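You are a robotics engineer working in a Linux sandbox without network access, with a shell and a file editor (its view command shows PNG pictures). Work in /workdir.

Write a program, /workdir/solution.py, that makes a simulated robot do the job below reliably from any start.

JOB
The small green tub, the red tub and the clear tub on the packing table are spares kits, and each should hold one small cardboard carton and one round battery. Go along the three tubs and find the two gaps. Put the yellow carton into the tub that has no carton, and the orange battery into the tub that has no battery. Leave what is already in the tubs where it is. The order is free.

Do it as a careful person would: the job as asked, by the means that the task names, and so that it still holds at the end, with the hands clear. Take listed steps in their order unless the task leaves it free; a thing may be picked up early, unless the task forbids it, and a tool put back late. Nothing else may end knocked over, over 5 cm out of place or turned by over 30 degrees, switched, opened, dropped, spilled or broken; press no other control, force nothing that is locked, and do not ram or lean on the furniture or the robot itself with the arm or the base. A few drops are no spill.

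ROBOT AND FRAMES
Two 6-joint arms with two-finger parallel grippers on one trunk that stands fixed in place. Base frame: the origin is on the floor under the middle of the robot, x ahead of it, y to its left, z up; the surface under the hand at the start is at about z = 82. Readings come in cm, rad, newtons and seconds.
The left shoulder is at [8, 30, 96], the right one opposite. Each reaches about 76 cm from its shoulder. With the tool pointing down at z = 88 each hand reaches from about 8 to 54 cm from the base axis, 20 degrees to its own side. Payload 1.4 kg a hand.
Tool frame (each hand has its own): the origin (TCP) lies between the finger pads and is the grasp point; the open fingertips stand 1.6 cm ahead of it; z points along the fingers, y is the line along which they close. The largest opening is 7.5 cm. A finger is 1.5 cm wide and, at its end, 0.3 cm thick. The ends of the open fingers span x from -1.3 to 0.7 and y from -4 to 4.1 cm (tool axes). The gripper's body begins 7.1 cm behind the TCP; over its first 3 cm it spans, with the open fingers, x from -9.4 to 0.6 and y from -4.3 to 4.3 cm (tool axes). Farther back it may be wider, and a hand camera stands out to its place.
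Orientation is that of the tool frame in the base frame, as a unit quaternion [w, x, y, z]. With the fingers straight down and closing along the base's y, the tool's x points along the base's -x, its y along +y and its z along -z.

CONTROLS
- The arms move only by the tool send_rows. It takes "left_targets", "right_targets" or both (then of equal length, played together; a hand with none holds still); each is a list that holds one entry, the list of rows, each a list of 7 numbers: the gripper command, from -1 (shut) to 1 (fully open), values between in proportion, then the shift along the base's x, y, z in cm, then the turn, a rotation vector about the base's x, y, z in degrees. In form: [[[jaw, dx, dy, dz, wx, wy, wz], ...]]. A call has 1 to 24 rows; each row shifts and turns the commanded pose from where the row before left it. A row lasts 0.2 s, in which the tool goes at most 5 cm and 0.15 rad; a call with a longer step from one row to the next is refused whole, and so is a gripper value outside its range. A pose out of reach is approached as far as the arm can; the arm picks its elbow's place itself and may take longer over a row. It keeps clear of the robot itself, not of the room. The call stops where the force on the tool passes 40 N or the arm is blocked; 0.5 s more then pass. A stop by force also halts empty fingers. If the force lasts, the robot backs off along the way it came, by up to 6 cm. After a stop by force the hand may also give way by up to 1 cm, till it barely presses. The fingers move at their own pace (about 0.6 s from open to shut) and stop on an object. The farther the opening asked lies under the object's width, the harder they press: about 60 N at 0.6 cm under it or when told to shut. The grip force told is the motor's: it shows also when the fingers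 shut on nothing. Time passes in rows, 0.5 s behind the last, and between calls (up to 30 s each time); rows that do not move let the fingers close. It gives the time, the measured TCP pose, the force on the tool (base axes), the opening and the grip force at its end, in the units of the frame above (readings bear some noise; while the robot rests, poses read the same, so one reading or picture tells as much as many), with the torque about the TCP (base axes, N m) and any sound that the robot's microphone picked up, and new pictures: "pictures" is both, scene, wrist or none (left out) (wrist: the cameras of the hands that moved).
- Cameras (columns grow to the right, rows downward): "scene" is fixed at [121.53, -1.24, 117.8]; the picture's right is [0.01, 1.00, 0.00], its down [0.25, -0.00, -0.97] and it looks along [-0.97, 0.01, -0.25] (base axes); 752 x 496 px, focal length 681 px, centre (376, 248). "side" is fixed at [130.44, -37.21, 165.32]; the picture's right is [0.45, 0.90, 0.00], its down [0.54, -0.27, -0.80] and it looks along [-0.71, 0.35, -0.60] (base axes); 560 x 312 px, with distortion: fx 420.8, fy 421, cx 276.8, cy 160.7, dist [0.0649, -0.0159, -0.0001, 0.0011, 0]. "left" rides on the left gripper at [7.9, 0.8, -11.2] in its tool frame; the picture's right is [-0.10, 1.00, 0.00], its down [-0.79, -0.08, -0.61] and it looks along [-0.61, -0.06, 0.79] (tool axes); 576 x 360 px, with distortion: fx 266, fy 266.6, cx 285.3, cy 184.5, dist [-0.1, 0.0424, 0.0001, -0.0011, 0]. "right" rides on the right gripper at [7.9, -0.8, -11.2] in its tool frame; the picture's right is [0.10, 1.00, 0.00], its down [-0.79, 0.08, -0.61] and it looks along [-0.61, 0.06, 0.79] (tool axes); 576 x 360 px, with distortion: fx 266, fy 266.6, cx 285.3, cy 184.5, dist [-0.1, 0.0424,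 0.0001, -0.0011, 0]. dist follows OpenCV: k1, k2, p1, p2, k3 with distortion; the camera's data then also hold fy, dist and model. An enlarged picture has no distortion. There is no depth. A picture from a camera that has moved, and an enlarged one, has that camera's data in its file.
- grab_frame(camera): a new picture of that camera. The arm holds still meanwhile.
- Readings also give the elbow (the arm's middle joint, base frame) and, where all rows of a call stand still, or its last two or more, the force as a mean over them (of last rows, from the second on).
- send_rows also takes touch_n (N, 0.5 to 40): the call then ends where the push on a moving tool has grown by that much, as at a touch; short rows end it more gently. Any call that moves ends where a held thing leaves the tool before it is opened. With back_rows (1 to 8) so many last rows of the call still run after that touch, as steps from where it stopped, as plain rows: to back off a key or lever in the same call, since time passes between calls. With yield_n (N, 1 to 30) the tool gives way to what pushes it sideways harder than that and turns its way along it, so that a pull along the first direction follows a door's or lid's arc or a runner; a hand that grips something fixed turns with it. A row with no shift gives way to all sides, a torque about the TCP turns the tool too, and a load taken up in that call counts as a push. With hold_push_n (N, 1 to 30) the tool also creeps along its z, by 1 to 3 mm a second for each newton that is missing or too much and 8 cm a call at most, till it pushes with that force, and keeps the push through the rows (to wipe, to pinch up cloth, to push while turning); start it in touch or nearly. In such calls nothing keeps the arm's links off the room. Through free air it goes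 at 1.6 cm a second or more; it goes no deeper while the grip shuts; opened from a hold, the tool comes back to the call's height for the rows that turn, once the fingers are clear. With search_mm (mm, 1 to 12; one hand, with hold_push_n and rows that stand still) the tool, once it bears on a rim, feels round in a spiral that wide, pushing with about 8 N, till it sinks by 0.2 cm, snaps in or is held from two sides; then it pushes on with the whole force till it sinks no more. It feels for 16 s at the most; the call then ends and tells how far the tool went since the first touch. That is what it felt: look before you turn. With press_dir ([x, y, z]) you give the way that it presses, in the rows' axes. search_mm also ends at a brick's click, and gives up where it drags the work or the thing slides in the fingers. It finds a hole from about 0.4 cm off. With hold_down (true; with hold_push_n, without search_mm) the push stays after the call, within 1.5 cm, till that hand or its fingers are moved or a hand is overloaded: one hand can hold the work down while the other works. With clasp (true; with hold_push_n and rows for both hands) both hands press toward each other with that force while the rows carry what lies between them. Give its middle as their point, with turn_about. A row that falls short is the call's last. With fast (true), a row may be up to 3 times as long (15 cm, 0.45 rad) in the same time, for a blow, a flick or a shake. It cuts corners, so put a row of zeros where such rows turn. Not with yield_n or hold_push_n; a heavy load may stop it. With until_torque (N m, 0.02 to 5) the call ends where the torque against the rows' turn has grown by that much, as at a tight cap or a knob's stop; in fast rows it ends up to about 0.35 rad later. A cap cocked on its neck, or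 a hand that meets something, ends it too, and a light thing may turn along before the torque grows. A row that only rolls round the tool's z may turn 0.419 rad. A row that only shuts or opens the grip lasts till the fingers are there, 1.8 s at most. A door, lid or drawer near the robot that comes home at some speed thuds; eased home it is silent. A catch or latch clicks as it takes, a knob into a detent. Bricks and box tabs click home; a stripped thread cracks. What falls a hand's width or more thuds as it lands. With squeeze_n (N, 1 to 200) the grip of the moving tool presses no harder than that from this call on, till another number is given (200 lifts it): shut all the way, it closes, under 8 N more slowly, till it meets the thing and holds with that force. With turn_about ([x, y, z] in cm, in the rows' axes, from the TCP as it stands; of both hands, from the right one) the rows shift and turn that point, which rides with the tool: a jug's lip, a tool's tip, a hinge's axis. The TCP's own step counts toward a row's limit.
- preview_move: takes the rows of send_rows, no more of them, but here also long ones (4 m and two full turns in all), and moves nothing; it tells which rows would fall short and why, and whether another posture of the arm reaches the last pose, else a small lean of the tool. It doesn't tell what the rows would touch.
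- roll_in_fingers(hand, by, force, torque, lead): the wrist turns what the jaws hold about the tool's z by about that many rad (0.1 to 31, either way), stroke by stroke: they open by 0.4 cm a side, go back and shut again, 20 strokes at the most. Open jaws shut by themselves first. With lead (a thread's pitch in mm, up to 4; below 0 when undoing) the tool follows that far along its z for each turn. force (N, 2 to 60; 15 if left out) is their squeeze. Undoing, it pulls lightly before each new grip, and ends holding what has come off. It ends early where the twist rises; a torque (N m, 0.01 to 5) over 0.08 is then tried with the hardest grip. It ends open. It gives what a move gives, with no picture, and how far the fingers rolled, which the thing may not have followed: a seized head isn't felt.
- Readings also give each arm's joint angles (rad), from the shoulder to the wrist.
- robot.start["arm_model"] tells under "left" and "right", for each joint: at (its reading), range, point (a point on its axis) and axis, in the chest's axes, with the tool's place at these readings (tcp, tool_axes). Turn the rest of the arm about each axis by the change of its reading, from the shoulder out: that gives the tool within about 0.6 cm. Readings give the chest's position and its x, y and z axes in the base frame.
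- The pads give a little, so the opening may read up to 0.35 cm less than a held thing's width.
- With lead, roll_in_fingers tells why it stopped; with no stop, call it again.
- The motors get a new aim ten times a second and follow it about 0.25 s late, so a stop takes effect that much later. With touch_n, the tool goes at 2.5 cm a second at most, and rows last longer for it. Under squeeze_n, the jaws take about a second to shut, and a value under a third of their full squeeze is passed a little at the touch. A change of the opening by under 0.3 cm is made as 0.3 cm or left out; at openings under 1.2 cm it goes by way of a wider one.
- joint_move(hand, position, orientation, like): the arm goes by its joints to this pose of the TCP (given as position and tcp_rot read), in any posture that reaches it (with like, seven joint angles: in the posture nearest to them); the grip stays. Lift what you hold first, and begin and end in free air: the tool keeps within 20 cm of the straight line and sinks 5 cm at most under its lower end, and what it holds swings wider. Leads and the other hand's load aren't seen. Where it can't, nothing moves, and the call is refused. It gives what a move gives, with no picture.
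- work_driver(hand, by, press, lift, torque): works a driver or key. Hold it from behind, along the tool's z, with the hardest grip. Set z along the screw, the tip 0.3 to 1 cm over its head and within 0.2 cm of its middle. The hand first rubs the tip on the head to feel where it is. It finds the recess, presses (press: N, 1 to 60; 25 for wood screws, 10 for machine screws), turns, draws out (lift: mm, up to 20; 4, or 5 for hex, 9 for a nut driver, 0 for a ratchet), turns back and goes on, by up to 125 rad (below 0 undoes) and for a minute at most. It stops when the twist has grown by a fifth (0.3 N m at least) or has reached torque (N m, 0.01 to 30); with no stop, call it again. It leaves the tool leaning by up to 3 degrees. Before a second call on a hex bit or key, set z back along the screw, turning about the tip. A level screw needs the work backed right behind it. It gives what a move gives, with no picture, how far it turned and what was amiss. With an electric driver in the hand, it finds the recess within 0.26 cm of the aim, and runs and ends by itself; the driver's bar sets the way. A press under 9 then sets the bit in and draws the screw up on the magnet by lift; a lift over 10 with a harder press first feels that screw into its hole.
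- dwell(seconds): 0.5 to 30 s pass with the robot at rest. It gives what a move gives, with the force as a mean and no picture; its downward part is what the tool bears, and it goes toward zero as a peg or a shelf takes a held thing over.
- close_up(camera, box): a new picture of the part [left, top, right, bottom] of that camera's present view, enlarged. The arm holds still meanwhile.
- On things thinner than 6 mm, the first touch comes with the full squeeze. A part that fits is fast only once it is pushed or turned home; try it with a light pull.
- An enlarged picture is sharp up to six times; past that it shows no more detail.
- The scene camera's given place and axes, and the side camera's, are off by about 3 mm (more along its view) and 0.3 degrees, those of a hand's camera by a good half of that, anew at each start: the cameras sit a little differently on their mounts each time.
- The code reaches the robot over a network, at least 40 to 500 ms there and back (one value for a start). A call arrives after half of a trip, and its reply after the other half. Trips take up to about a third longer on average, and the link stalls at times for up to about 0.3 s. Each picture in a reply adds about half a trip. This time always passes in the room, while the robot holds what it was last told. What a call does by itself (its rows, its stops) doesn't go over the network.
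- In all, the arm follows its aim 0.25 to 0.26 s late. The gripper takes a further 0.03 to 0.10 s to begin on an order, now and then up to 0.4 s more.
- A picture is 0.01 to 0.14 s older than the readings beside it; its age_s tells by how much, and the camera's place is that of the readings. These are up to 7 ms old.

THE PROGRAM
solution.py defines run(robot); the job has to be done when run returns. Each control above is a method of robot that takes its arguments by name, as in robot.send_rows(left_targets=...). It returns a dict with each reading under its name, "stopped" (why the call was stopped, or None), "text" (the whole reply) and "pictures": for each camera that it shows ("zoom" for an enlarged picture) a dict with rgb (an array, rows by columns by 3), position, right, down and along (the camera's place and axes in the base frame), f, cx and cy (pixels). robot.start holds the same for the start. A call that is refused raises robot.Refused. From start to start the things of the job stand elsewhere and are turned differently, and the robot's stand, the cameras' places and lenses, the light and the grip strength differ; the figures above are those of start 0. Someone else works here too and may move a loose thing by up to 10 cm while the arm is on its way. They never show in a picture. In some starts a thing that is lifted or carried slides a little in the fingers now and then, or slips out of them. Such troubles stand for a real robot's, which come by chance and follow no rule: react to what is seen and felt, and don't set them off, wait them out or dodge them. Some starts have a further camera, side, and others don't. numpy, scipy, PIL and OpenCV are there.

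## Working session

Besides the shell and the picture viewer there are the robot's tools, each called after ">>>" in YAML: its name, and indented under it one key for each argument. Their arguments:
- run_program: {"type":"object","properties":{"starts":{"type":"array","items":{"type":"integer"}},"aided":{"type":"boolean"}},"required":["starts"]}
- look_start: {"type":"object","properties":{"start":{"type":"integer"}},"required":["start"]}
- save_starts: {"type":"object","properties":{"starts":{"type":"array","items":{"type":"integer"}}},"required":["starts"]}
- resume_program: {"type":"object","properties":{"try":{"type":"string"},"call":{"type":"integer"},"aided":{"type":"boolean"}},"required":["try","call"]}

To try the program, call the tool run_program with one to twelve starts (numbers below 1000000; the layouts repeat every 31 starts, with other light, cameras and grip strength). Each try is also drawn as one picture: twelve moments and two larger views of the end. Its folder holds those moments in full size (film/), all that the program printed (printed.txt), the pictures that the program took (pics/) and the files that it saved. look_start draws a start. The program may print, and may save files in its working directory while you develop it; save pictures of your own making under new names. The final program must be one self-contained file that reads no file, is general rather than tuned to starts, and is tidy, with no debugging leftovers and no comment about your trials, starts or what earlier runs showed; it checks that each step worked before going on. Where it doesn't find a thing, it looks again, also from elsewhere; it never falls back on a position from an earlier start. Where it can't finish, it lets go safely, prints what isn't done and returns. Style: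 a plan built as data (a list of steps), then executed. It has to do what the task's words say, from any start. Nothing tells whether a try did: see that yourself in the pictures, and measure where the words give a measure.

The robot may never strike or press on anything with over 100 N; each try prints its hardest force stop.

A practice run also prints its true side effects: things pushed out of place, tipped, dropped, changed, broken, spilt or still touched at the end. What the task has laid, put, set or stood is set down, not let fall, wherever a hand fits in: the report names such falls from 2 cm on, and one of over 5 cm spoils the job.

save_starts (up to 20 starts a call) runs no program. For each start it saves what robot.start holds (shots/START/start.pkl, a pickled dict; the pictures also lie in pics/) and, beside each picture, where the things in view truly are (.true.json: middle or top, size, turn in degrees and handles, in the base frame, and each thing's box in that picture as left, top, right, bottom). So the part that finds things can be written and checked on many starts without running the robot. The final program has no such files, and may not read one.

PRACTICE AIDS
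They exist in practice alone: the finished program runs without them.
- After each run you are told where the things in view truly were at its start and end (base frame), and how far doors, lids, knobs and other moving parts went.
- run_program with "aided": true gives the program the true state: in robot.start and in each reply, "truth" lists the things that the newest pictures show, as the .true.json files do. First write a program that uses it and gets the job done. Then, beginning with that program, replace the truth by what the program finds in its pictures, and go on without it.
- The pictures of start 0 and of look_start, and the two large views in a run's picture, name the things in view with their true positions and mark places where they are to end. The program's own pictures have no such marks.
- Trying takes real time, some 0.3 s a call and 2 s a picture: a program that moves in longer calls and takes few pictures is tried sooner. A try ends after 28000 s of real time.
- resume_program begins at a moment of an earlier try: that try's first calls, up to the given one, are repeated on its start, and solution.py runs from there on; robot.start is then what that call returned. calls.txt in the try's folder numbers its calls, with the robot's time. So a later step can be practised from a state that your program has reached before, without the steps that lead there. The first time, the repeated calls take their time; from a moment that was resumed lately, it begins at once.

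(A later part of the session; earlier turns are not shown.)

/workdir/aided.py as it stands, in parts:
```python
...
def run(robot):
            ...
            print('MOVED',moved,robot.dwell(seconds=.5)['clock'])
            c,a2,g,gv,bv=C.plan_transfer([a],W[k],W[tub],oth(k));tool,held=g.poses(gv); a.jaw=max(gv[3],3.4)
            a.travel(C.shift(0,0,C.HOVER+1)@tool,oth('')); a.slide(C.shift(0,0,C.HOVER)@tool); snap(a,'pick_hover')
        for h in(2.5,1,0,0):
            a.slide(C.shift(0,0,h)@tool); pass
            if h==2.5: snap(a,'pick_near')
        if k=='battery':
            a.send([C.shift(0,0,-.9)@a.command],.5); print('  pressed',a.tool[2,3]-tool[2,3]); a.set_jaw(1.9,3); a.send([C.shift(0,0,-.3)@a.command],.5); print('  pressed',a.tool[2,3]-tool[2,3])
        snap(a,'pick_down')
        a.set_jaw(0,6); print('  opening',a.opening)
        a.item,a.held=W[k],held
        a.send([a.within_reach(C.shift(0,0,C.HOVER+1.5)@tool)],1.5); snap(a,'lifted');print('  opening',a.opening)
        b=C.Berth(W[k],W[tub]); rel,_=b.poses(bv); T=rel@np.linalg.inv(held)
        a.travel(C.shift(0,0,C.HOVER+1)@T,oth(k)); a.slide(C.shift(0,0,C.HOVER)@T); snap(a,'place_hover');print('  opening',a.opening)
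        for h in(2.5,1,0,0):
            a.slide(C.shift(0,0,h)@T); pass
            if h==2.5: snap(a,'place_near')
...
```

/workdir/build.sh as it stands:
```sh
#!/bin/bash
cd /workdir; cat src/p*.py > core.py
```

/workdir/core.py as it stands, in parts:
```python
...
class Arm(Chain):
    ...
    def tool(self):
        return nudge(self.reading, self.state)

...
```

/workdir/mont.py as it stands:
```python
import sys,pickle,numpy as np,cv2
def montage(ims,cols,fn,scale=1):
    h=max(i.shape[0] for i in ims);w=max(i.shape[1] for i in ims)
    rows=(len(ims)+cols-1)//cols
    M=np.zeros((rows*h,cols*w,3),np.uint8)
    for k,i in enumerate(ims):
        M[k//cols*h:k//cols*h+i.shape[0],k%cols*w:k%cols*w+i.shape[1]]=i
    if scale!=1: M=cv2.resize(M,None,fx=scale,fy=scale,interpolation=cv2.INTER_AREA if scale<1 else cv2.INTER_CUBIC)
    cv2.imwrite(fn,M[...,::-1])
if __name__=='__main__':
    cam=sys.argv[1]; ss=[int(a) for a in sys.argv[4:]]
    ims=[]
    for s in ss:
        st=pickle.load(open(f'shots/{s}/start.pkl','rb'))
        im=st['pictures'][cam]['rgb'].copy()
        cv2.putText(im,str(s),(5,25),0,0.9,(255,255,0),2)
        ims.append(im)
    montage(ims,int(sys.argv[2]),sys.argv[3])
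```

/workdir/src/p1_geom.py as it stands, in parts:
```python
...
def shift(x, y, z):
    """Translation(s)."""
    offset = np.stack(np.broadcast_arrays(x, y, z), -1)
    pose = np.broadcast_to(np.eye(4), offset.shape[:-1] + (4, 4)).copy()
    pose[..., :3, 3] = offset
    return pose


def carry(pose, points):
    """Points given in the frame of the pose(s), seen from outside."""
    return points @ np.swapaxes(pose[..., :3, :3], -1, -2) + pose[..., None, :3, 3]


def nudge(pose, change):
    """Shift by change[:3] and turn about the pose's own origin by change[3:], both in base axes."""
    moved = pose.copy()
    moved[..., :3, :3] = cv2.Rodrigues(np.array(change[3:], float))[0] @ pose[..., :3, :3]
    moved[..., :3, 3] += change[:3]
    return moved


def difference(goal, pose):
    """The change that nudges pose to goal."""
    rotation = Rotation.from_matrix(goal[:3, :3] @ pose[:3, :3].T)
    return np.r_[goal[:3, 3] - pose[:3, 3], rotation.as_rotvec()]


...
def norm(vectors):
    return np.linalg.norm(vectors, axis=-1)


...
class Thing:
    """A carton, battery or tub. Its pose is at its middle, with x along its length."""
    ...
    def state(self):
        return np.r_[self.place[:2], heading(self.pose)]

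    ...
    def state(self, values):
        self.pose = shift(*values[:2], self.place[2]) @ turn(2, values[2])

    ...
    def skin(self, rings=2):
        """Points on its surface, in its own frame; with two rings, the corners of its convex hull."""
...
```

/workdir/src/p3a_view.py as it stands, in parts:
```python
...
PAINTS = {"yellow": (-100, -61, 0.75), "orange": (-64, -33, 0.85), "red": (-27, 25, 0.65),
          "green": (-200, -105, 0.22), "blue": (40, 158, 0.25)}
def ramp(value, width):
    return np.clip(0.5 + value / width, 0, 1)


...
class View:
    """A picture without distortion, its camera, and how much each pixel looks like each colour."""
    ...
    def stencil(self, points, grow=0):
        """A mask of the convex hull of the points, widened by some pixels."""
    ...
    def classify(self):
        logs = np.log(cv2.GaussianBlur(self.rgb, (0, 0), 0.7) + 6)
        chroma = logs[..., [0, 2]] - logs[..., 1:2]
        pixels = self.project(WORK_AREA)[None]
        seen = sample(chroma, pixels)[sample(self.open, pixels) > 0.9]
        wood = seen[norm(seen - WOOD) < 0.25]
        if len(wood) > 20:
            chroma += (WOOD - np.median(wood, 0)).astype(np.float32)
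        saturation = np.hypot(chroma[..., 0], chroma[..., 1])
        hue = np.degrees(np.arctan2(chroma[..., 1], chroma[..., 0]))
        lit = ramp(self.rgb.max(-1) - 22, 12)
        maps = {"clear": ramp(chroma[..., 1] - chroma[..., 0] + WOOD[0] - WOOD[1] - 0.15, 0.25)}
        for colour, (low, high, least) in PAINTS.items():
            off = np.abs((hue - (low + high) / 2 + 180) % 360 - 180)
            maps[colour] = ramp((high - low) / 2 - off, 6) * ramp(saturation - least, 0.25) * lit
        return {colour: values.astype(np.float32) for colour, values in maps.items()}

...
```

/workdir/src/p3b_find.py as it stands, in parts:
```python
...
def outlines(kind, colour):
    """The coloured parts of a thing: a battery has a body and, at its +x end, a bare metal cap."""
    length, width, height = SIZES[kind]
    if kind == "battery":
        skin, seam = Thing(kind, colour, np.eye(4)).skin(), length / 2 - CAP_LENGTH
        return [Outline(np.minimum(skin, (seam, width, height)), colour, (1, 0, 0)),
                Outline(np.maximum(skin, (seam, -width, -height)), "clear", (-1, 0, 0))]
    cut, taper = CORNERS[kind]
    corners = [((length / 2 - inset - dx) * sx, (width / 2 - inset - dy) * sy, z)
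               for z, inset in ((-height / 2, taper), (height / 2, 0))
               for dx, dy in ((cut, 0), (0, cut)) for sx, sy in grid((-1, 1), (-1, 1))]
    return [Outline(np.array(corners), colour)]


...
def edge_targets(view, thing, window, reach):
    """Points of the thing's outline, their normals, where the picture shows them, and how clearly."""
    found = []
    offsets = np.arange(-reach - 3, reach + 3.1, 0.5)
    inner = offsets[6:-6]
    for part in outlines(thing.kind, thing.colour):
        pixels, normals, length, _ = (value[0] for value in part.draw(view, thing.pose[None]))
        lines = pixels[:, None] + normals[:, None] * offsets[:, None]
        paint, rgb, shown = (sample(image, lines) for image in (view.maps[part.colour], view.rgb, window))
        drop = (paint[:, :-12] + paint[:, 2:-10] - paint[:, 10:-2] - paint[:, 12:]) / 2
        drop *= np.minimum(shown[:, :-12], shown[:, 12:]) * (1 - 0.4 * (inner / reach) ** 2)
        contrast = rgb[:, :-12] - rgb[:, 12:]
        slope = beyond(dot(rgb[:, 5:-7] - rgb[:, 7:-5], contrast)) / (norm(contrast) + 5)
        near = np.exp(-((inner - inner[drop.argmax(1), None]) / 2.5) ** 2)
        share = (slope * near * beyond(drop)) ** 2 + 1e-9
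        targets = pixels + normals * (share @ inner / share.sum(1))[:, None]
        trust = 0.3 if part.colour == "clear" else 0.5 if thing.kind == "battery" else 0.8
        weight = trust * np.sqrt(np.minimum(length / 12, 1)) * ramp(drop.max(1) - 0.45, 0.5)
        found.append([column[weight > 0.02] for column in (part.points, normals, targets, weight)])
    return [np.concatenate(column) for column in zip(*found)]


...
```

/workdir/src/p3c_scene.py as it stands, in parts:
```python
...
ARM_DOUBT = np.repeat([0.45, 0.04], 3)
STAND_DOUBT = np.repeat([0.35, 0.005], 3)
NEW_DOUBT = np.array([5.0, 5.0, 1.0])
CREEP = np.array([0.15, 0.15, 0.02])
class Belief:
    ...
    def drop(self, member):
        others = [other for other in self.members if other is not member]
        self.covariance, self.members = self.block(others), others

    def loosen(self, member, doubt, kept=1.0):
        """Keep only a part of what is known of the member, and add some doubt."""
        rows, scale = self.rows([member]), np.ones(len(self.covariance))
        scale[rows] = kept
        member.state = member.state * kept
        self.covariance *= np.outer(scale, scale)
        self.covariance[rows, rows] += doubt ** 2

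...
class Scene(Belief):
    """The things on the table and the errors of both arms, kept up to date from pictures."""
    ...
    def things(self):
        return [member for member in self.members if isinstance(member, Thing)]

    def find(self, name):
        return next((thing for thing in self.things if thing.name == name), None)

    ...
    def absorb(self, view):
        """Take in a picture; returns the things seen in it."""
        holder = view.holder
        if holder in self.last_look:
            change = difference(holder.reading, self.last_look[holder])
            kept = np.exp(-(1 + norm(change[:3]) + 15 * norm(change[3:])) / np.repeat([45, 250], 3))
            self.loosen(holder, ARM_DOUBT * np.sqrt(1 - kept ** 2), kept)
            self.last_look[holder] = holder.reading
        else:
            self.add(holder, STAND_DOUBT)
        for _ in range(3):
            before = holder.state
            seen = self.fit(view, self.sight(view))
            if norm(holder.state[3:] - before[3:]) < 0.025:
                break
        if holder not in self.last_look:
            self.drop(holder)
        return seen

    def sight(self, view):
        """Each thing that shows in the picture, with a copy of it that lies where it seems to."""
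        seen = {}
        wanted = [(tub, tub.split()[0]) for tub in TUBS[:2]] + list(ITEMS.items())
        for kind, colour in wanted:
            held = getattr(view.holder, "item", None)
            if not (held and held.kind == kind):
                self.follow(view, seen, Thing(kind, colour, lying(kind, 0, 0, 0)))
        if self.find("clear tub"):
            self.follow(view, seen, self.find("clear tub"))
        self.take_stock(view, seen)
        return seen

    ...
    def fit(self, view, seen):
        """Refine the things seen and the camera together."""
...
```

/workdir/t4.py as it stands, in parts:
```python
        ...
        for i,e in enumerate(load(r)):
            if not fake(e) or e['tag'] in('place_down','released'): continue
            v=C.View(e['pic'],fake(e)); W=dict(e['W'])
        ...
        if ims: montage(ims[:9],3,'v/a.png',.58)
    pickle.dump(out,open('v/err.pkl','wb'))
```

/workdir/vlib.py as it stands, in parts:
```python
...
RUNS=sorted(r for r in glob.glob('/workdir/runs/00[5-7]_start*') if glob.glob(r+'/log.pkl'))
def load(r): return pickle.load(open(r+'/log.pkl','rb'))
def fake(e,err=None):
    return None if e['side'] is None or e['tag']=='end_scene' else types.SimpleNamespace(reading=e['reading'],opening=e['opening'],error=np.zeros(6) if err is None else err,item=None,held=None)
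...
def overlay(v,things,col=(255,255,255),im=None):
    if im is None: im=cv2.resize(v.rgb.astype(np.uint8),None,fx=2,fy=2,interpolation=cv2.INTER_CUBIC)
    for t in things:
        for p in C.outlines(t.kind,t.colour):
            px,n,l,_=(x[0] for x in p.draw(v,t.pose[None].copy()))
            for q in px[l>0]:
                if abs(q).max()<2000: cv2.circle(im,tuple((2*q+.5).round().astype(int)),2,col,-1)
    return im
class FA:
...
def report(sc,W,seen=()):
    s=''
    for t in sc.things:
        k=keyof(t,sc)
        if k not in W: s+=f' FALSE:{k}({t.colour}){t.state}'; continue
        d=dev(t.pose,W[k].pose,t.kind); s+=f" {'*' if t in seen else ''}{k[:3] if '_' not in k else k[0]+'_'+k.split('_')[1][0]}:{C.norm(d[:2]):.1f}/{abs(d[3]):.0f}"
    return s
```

```bash
cd /workdir; python - <<'E'
s=open('src/p3a_view.py').read()
s=s.replace('''        for colour, (low, high, least) in PAINTS.items():
            off''','''        maps["metal"] = maps["clear"] * ramp(0.42 - saturation, 0.2)
        for colour, (low, high, least) in PAINTS.items():
            off''')
open('src/p3a_view.py','w').write(s)
s=open('src/p3b_find.py').read()
s=s.replace('''-height)), "clear", (-1''','''-height)), "metal", (-1''').replace('''0.3 if part.colour == "clear" else''','''0.3 if part.colour in ("clear", "metal") else''')
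open('src/p3b_find.py','w').write(s)
s=open('src/p3c_scene.py').read()
a=s.index("        holder = view.holder\n"); b=s.index("    def sight")
s=s[:a]+'''        arm = view.holder
        change = difference(arm.reading, self.last_look[arm])
        kept = np.exp(-(1 + norm(change[:3]) + 15 * norm(change[3:])) / np.repeat([45, 250], 3))
        self.loosen(arm, ARM_DOUBT * np.sqrt(1 - kept ** 2), kept)
        self.last_look[arm] = arm.reading
        for _ in range(3):
            before = arm.state
            seen = self.fit(view, self.sight(view))
            if norm(arm.state[3:] - before[3:]) < 0.025:
                break
        return seen

'''+s[b:]
s=s.replace("STAND_DOUBT = np.repeat([0.35, 0.005], 3)\n","")
open('src/p3c_scene.py','w').write(s)
E
./build.sh; cat > t6.py <<'E'
from vlib import *
import sys,time
O={(o['run'],o['i']):o for o in pickle.load(open('v/err.pkl','rb'))}
show=sys.argv[2:] 
for r in [RUNS[int(i)] for i in sys.argv[1].split(',')]:
    print(r); L=load(r); A={s:FA(C.shift(40,30*g,88)@C.DOWN) for s,g in(('left',1),('right',-1))}; sc=C.Scene(list(A.values())); ims=[]
    for i,e in enumerate(L):
        if not fake(e) or e['tag'] in('place_down','pick_down'): continue
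        a=A[e['side']]; a.reading=e['reading']; a.opening=e['opening']; a.item=None; W=dict(e['W'])
        t=time.time(); v=C.View(e['pic'],a)
        if e.get('item'):
            a.item=W.pop(e['item']); v.open*=1-v.stencil(C.carry(a.tool@e['held'],a.item.skin()),8)
            k=sc.find(a.item.name)
            if k: sc.drop(k)
        seen=sc.absorb(v); t=time.time()-t
        o=O.get((r,i)); s=''
        if o and o['sd'][:3].max()<.3:
            T=C.nudge(a.reading,o['err']); G=T@np.linalg.inv(a.tool)
            s='dz%+.1f rot%.1f'%(a.tool[2,3]-T[2,3],57*C.norm(a.state[3:]-o['err'][3:]))
            class S: things=[C.Thing(x.kind,x.colour,G@x.pose) for x in sc.things]
            s+=report(S,W,[S.things[j] for j,x in enumerate(sc.things) if x in seen])
        else: s='(abs)'+report(sc,W,seen)
        print('%2d %s %-8s'%(i,e['side'][0],e['tag'][:8]),'%.1fs'%t,s)
        if str(i) in show: ims.append(overlay(v,seen)[:520])
    if ims: montage(ims,2,'v/a.png',.62)
E
python t6.py 4,5,6
```

```text
/workdir/runs/007_start1
 2 l survey   1.6s dz+0.5 rot1.3 *gre:0.5/0 *red:0.3/1 *car:0.8/1 *bat:0.1/0 *r_c:0.2/1 *g_b:0.5/2 *cle:56.8/86 *c_b:53.9/102
 3 l survey   0.4s dz+0.2 rot0.7 *gre:0.3/0 *red:0.2/0 car:0.7/1 bat:0.1/0 *r_c:0.1/1 *g_b:0.4/1 cle:56.8/85 c_b:53.9/102
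 4 r survey   1.6s (abs) *gre:0.2/1 *red:0.1/1 *car:0.6/0 *bat:0.3/0 *r_c:0.2/0 *g_b:0.3/2 *cle:55.4/87 *c_b:53.3/98
 5 r survey   0.5s dz-0.3 rot0.7 *gre:0.2/1 *red:0.0/0 car:0.6/0 *bat:0.4/1 *r_c:0.3/1 *g_b:0.3/1 cle:55.5/86 c_b:53.3/98
 6 l pick_hov 0.7s dz+0.2 rot1.5 *gre:0.6/1 red:0.6/0 *car:0.3/1 bat:0.4/0 r_c:0.7/1 g_b:0.7/1 *cle:54.9/88 *c_b:52.9/97
 7 l pick_nea 0.4s dz+0.2 rot1.6 *gre:0.7/1 red:0.7/0 *car:0.2/1 bat:0.4/0 r_c:0.8/1 g_b:0.8/2 *cle:54.8/88 c_b:52.9/97
 9 l lifted   0.3s (abs) *gre:0.3/0 red:0.1/0 bat:0.3/0 r_c:0.2/1 *g_b:0.3/2 *cle:55.2/88 *c_b:53.1/94
10 l place_ho 0.3s dz-0.0 rot1.4 *gre:0.1/0 red:0.1/0 bat:0.4/1 r_c:0.3/1 *g_b:0.1/1 *cle:55.1/88 c_b:52.9/94
11 l place_ne 0.3s dz-0.0 rot0.8 *gre:0.2/0 red:0.1/0 bat:0.5/0 r_c:0.3/1 *g_b:0.3/1 *cle:55.2/88 c_b:53.0/94
13 l released 0.4s (abs) *gre:0.2/0 red:0.0/0 bat:0.4/0 r_c:0.2/1 *g_b:0.3/1 *cle:55.2/88 *c_b:53.1/94 *car:0.6/2
14 l check    0.5s dz+0.2 rot0.7 *gre:0.2/1 *red:0.2/0 bat:0.3/1 *r_c:0.1/0 *g_b:0.3/0 *cle:55.2/88 *c_b:53.2/96 *car:0.4/1
15 l pick_hov 0.5s dz+0.6 rot2.4 *gre:0.8/2 *red:0.3/1 *bat:0.3/1 *r_c:0.2/1 g_b:0.9/2 cle:55.5/89 c_b:53.5/95 *car:0.9/0
16 l pick_nea 0.4s dz+0.3 rot3.0 *gre:0.4/2 *red:0.2/2 *bat:0.5/2 r_c:0.3/2 g_b:0.6/2 cle:55.3/90 c_b:53.3/95 car:0.5/0
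18 l lifted   0.4s dz+0.8 rot2.4 *gre:0.7/2 *red:0.4/1 *r_c:0.3/1 g_b:0.9/1 cle:55.4/89 c_b:53.3/95 *car:0.9/1
19 l place_ho 0.3s dz+0.2 rot0.6 gre:0.7/1 *red:0.7/0 *r_c:0.4/0 g_b:0.8/0 cle:55.4/88 c_b:53.4/96 car:0.9/2
20 l place_ne 0.3s dz+0.1 rot0.8 gre:0.4/1 *red:0.4/0 *r_c:0.2/0 g_b:0.6/0 cle:55.3/88 c_b:53.3/96 car:0.7/2
22 l released 0.3s (abs) gre:0.3/2 *red:0.1/1 *r_c:0.1/0 g_b:0.4/1 cle:55.4/89 c_b:53.3/96 car:0.4/1 *bat:3.4/179
23 l check    0.5s dz+0.1 rot0.9 *gre:0.1/1 *red:0.0/0 *r_c:0.1/0 *g_b:0.3/0 cle:55.2/88 c_b:53.2/97 *car:0.2/1 *bat:3.6/180
/workdir/runs/007_start14
 2 l survey   1.0s dz+0.1 rot1.9 *gre:0.7/1 *red:0.3/0 *car:0.1/0 *bat:0.1/0 *g_b:0.5/1
 3 l survey   0.6s dz-0.0 rot1.5 *gre:0.7/1 *red:0.2/0 car:0.2/1 *bat:0.1/1 g_b:0.5/1 *cle:0.4/1 *c_c:0.1/0 *r_c:0.2/0
 4 r survey   1.5s dz+0.1 rot0.9 *gre:0.5/0 *red:0.4/0 *car:0.1/0 *bat:0.3/2 *g_b:0.5/1 *cle:0.6/1 *c_c:0.6/1 *r_c:0.4/0
 5 r survey   0.5s dz-0.2 rot1.2 gre:0.4/0 *red:0.1/0 car:0.3/0 *bat:0.1/2 g_b:0.3/1 *cle:0.4/1 *c_c:0.5/1 *r_c:0.1/0
 6 r pick_hov 0.7s dz+0.1 rot1.0 gre:0.4/0 *red:0.2/0 *car:0.0/0 *bat:0.2/2 g_b:0.4/1 *cle:0.7/1 *c_c:0.8/0 *r_c:0.3/1
 7 r pick_nea 0.6s dz+0.0 rot0.9 gre:0.4/0 *red:0.1/1 *car:0.0/0 *bat:0.1/2 g_b:0.4/1 *cle:0.6/1 c_c:0.7/1 r_c:0.2/1
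 9 r lifted   0.5s dz+0.6 rot1.5 gre:0.3/1 *red:0.5/1 bat:0.5/1 *g_b:0.2/2 cle:1.0/0 c_c:1.1/0 *r_c:0.6/0
10 r place_ho 0.6s dz-0.2 rot2.6 *gre:0.2/2 *red:0.7/1 bat:0.7/0 *g_b:0.2/3 cle:1.2/1 c_c:1.3/1 r_c:0.7/1
11 r place_ne 0.3s dz-0.2 rot2.2 *gre:0.1/1 *red:0.7/0 bat:0.6/0 *g_b:0.2/3 cle:1.1/1 c_c:1.2/1 r_c:0.6/0
13 r released 0.3s (abs) *gre:0.7/1 *red:0.7/2 bat:0.4/2 *g_b:0.6/1 cle:0.5/1 c_c:0.7/1 r_c:0.4/1 *car:0.7/1
14 r check    0.7s dz+0.0 rot0.6 *gre:0.1/1 *red:0.4/0 *bat:0.1/1 *g_b:0.2/2 *cle:0.8/0 *c_c:0.6/1 *r_c:0.6/1 *car:0.2/1
15 l pick_hov 0.6s dz+0.2 rot0.8 *gre:0.5/0 *red:0.2/0 *bat:0.0/1 g_b:0.4/2 *cle:0.1/1 *c_c:0.2/0 *r_c:0.1/0 *car:0.6/1 *c_b:3.3/180
16 l pick_nea 0.6s dz+0.2 rot0.8 *gre:0.5/0 *red:0.2/0 *bat:0.0/0 g_b:0.4/2 *cle:0.1/1 *c_c:0.2/0 *r_c:0.2/0 car:0.7/1 *c_b:3.4/180
18 l lifted   0.6s dz+0.2 rot0.8 *gre:0.5/0 *red:0.2/0 *g_b:0.6/2 *cle:0.1/2 *c_c:0.2/1 *r_c:0.2/1 *car:0.6/1 *c_b:3.4/179
19 l place_ho 0.4s dz-0.0 rot0.6 *gre:0.1/1 *red:0.1/0 g_b:0.2/2 cle:0.5/1 c_c:0.5/0 *r_c:0.2/0 car:0.2/0 c_b:3.5/180
20 l place_ne 0.3s dz-0.0 rot1.7 gre:1.0/1 *red:2.0/0 g_b:1.0/2 cle:0.6/1 c_c:0.7/0 *r_c:0.4/0 car:1.1/0 c_b:3.5/180
22 l released 0.4s (abs) *gre:1.1/0 *red:0.4/0 g_b:0.8/2 cle:0.4/1 c_c:0.5/0 *r_c:0.3/0 *car:0.8/1 c_b:3.6/179
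23 l check    0.4s dz+0.3 rot0.7 *gre:0.6/1 *red:0.2/0 *g_b:0.5/2 cle:0.3/1 *c_c:0.2/0 *r_c:0.2/1 *car:0.6/1 c_b:3.5/179
/workdir/runs/007_start20
 2 l survey   1.2s dz+0.1 rot0.9 *gre:0.4/0 *red:0.2/0 *car:0.1/0 *cle:0.1/0 *c_c:0.2/0 *g_b:0.5/1 FALSE:red_battery(blue)[59.94  3.05  0.  ]
 3 l survey   0.6s dz-0.0 rot1.5 *gre:0.5/0 *red:0.1/0 car:0.3/0 *cle:0.3/0 *c_c:0.0/0 *g_b:0.5/1 FALSE:red_battery(blue)[59.88  3.03  0.01] *r_c:0.1/0
 4 r survey   1.4s dz+0.5 rot1.6 *gre:0.3/0 *red:0.2/0 *car:2.7/1 *cle:0.4/0 *c_c:0.3/0 *g_b:0.3/3 FALSE:red_battery(blue)[59.46  3.21 -0.01] r_c:0.2/0 *bat:0.4/2
 5 r survey   0.6s dz+0.4 rot1.3 *gre:0.3/0 *red:0.4/0 car:2.6/1 *cle:0.6/1 *c_c:0.5/0 *g_b:0.5/2 FALSE:red_battery(blue)[59.58  3.35 -0.01] *r_c:0.4/0 bat:0.5/2
 6 r pick_hov 0.7s dz+0.1 rot1.4 *gre:0.3/1 *red:0.4/0 *cle:0.6/1 *c_c:0.6/1 *g_b:0.5/3 FALSE:red_battery(blue)[59.65  3.35 -0.01] *r_c:0.4/1 bat:0.5/2 *car:0.1/0
 7 r pick_hov 0.6s dz+0.1 rot0.8 gre:0.3/1 *red:0.4/1 cle:0.5/1 *c_c:0.6/1 g_b:0.5/3 FALSE:red_battery(blue)[59.65  3.3  -0.01] *r_c:0.4/0 bat:0.5/2 *car:0.1/0
 8 r pick_nea 0.4s dz+0.0 rot0.9 gre:0.3/1 *red:0.4/0 cle:0.5/1 *c_c:0.5/0 g_b:0.5/2 FALSE:red_battery(blue)[59.63  3.27 -0.01] r_c:0.3/0 bat:0.4/2 *car:0.0/0
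10 r lifted   0.3s dz+0.1 rot0.7 gre:0.2/1 *red:0.3/0 cle:0.5/1 c_c:0.5/1 g_b:0.4/3 FALSE:red_battery(blue)[59.56  3.26 -0.01] *r_c:0.1/0 bat:0.4/2
11 r place_ho 0.5s dz-0.1 rot1.3 *gre:1.5/0 *red:0.6/0 cle:1.0/1 c_c:0.9/1 *g_b:0.2/3 FALSE:red_battery(blue)[59.39  3.77 -0.01] r_c:0.6/1 *bat:43.8/42
12 r place_ne 0.5s dz-0.0 rot0.5 *gre:1.9/0 *red:0.6/0 cle:1.1/1 c_c:1.0/1 *g_b:0.3/3 FALSE:red_battery(blue)[59.34  3.85 -0.01] r_c:0.7/1 *bat:43.8/42
14 r released 0.6s (abs) *gre:1.3/0 *red:0.5/1 cle:0.9/1 *c_c:0.9/1 *g_b:0.2/2 FALSE:red_battery(blue)[59.65  3.65 -0.02] r_c:0.4/1 *bat:43.8/43 *car:0.6/0
15 r check    1.2s dz+0.0 rot0.8 *gre:0.1/1 *red:0.2/0 *cle:0.7/1 *c_c:0.3/0 *g_b:0.7/1 FALSE:red_battery(blue)[59.44  3.1  -0.01] *r_c:0.4/0 bat:44.7/42 *car:0.0/0
16 l pick_hov 0.5s (abs) gre:0.5/1 *red:0.8/0 *cle:1.0/2 *c_c:1.0/2 g_b:0.4/1 FALSE:red_battery(blue)[59.63  3.69 -0.01] r_c:1.0/0 car:0.6/0 *bat:0.7/0
17 l pick_nea 0.5s (abs) gre:0.5/1 *red:0.8/0 *cle:1.0/2 *c_c:1.0/3 g_b:0.4/1 FALSE:red_battery(blue)[59.63  3.7  -0.01] r_c:1.0/0 car:0.6/0 *bat:0.7/0
19 l lifted   0.3s dz+0.2 rot0.3 gre:0.3/1 *red:0.3/0 *cle:0.2/2 c_c:0.4/3 g_b:0.9/1 FALSE:red_battery(blue)[59.71  2.98 -0.01] r_c:0.3/0 car:0.3/0
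20 l place_ho 0.8s dz-1.1 rot2.7 *gre:0.2/0 *red:0.3/1 cle:0.6/3 c_c:0.5/3 g_b:0.5/1 FALSE:red_battery(blue)[59.41  3.35 -0.01] *r_c:1.4/3 car:0.3/0
21 l place_ne 0.3s dz-1.0 rot2.5 *gre:0.4/1 *red:0.9/1 cle:0.8/3 c_c:0.8/3 g_b:0.4/1 FALSE:red_battery(blue)[59.48  3.6  -0.01] *r_c:1.6/3 car:0.5/0
23 l released 0.4s (abs) *gre:0.4/0 *red:0.9/0 cle:0.7/3 c_c:0.9/3 g_b:0.5/1 FALSE:red_battery(blue)[59.68  3.65 -0.01] *r_c:1.1/2 car:0.6/1
24 l check    1.0s dz+0.1 rot0.5 *gre:0.3/0 *red:0.0/0 cle:0.5/3 c_c:0.2/3 *g_b:0.4/1 FALSE:red_battery(blue)[59.36  2.95 -0.01] *r_c:0.0/0 *car:0.2/1 *bat:0.3/2
```

```bash
cd /workdir; python t6.py 6 2 4 11 20 >/dev/null; cp v/a.png v/b.png; python t6.py 4 2 3 23 15 > /dev/null; python - <<'E'
import cv2,numpy as np
cv2.imwrite('/workdir/v/a.png',np.vstack([cv2.imread('/workdir/v/b.png'),cv2.imread('/workdir/v/a.png')]))
E
```

```text
(no output)
```

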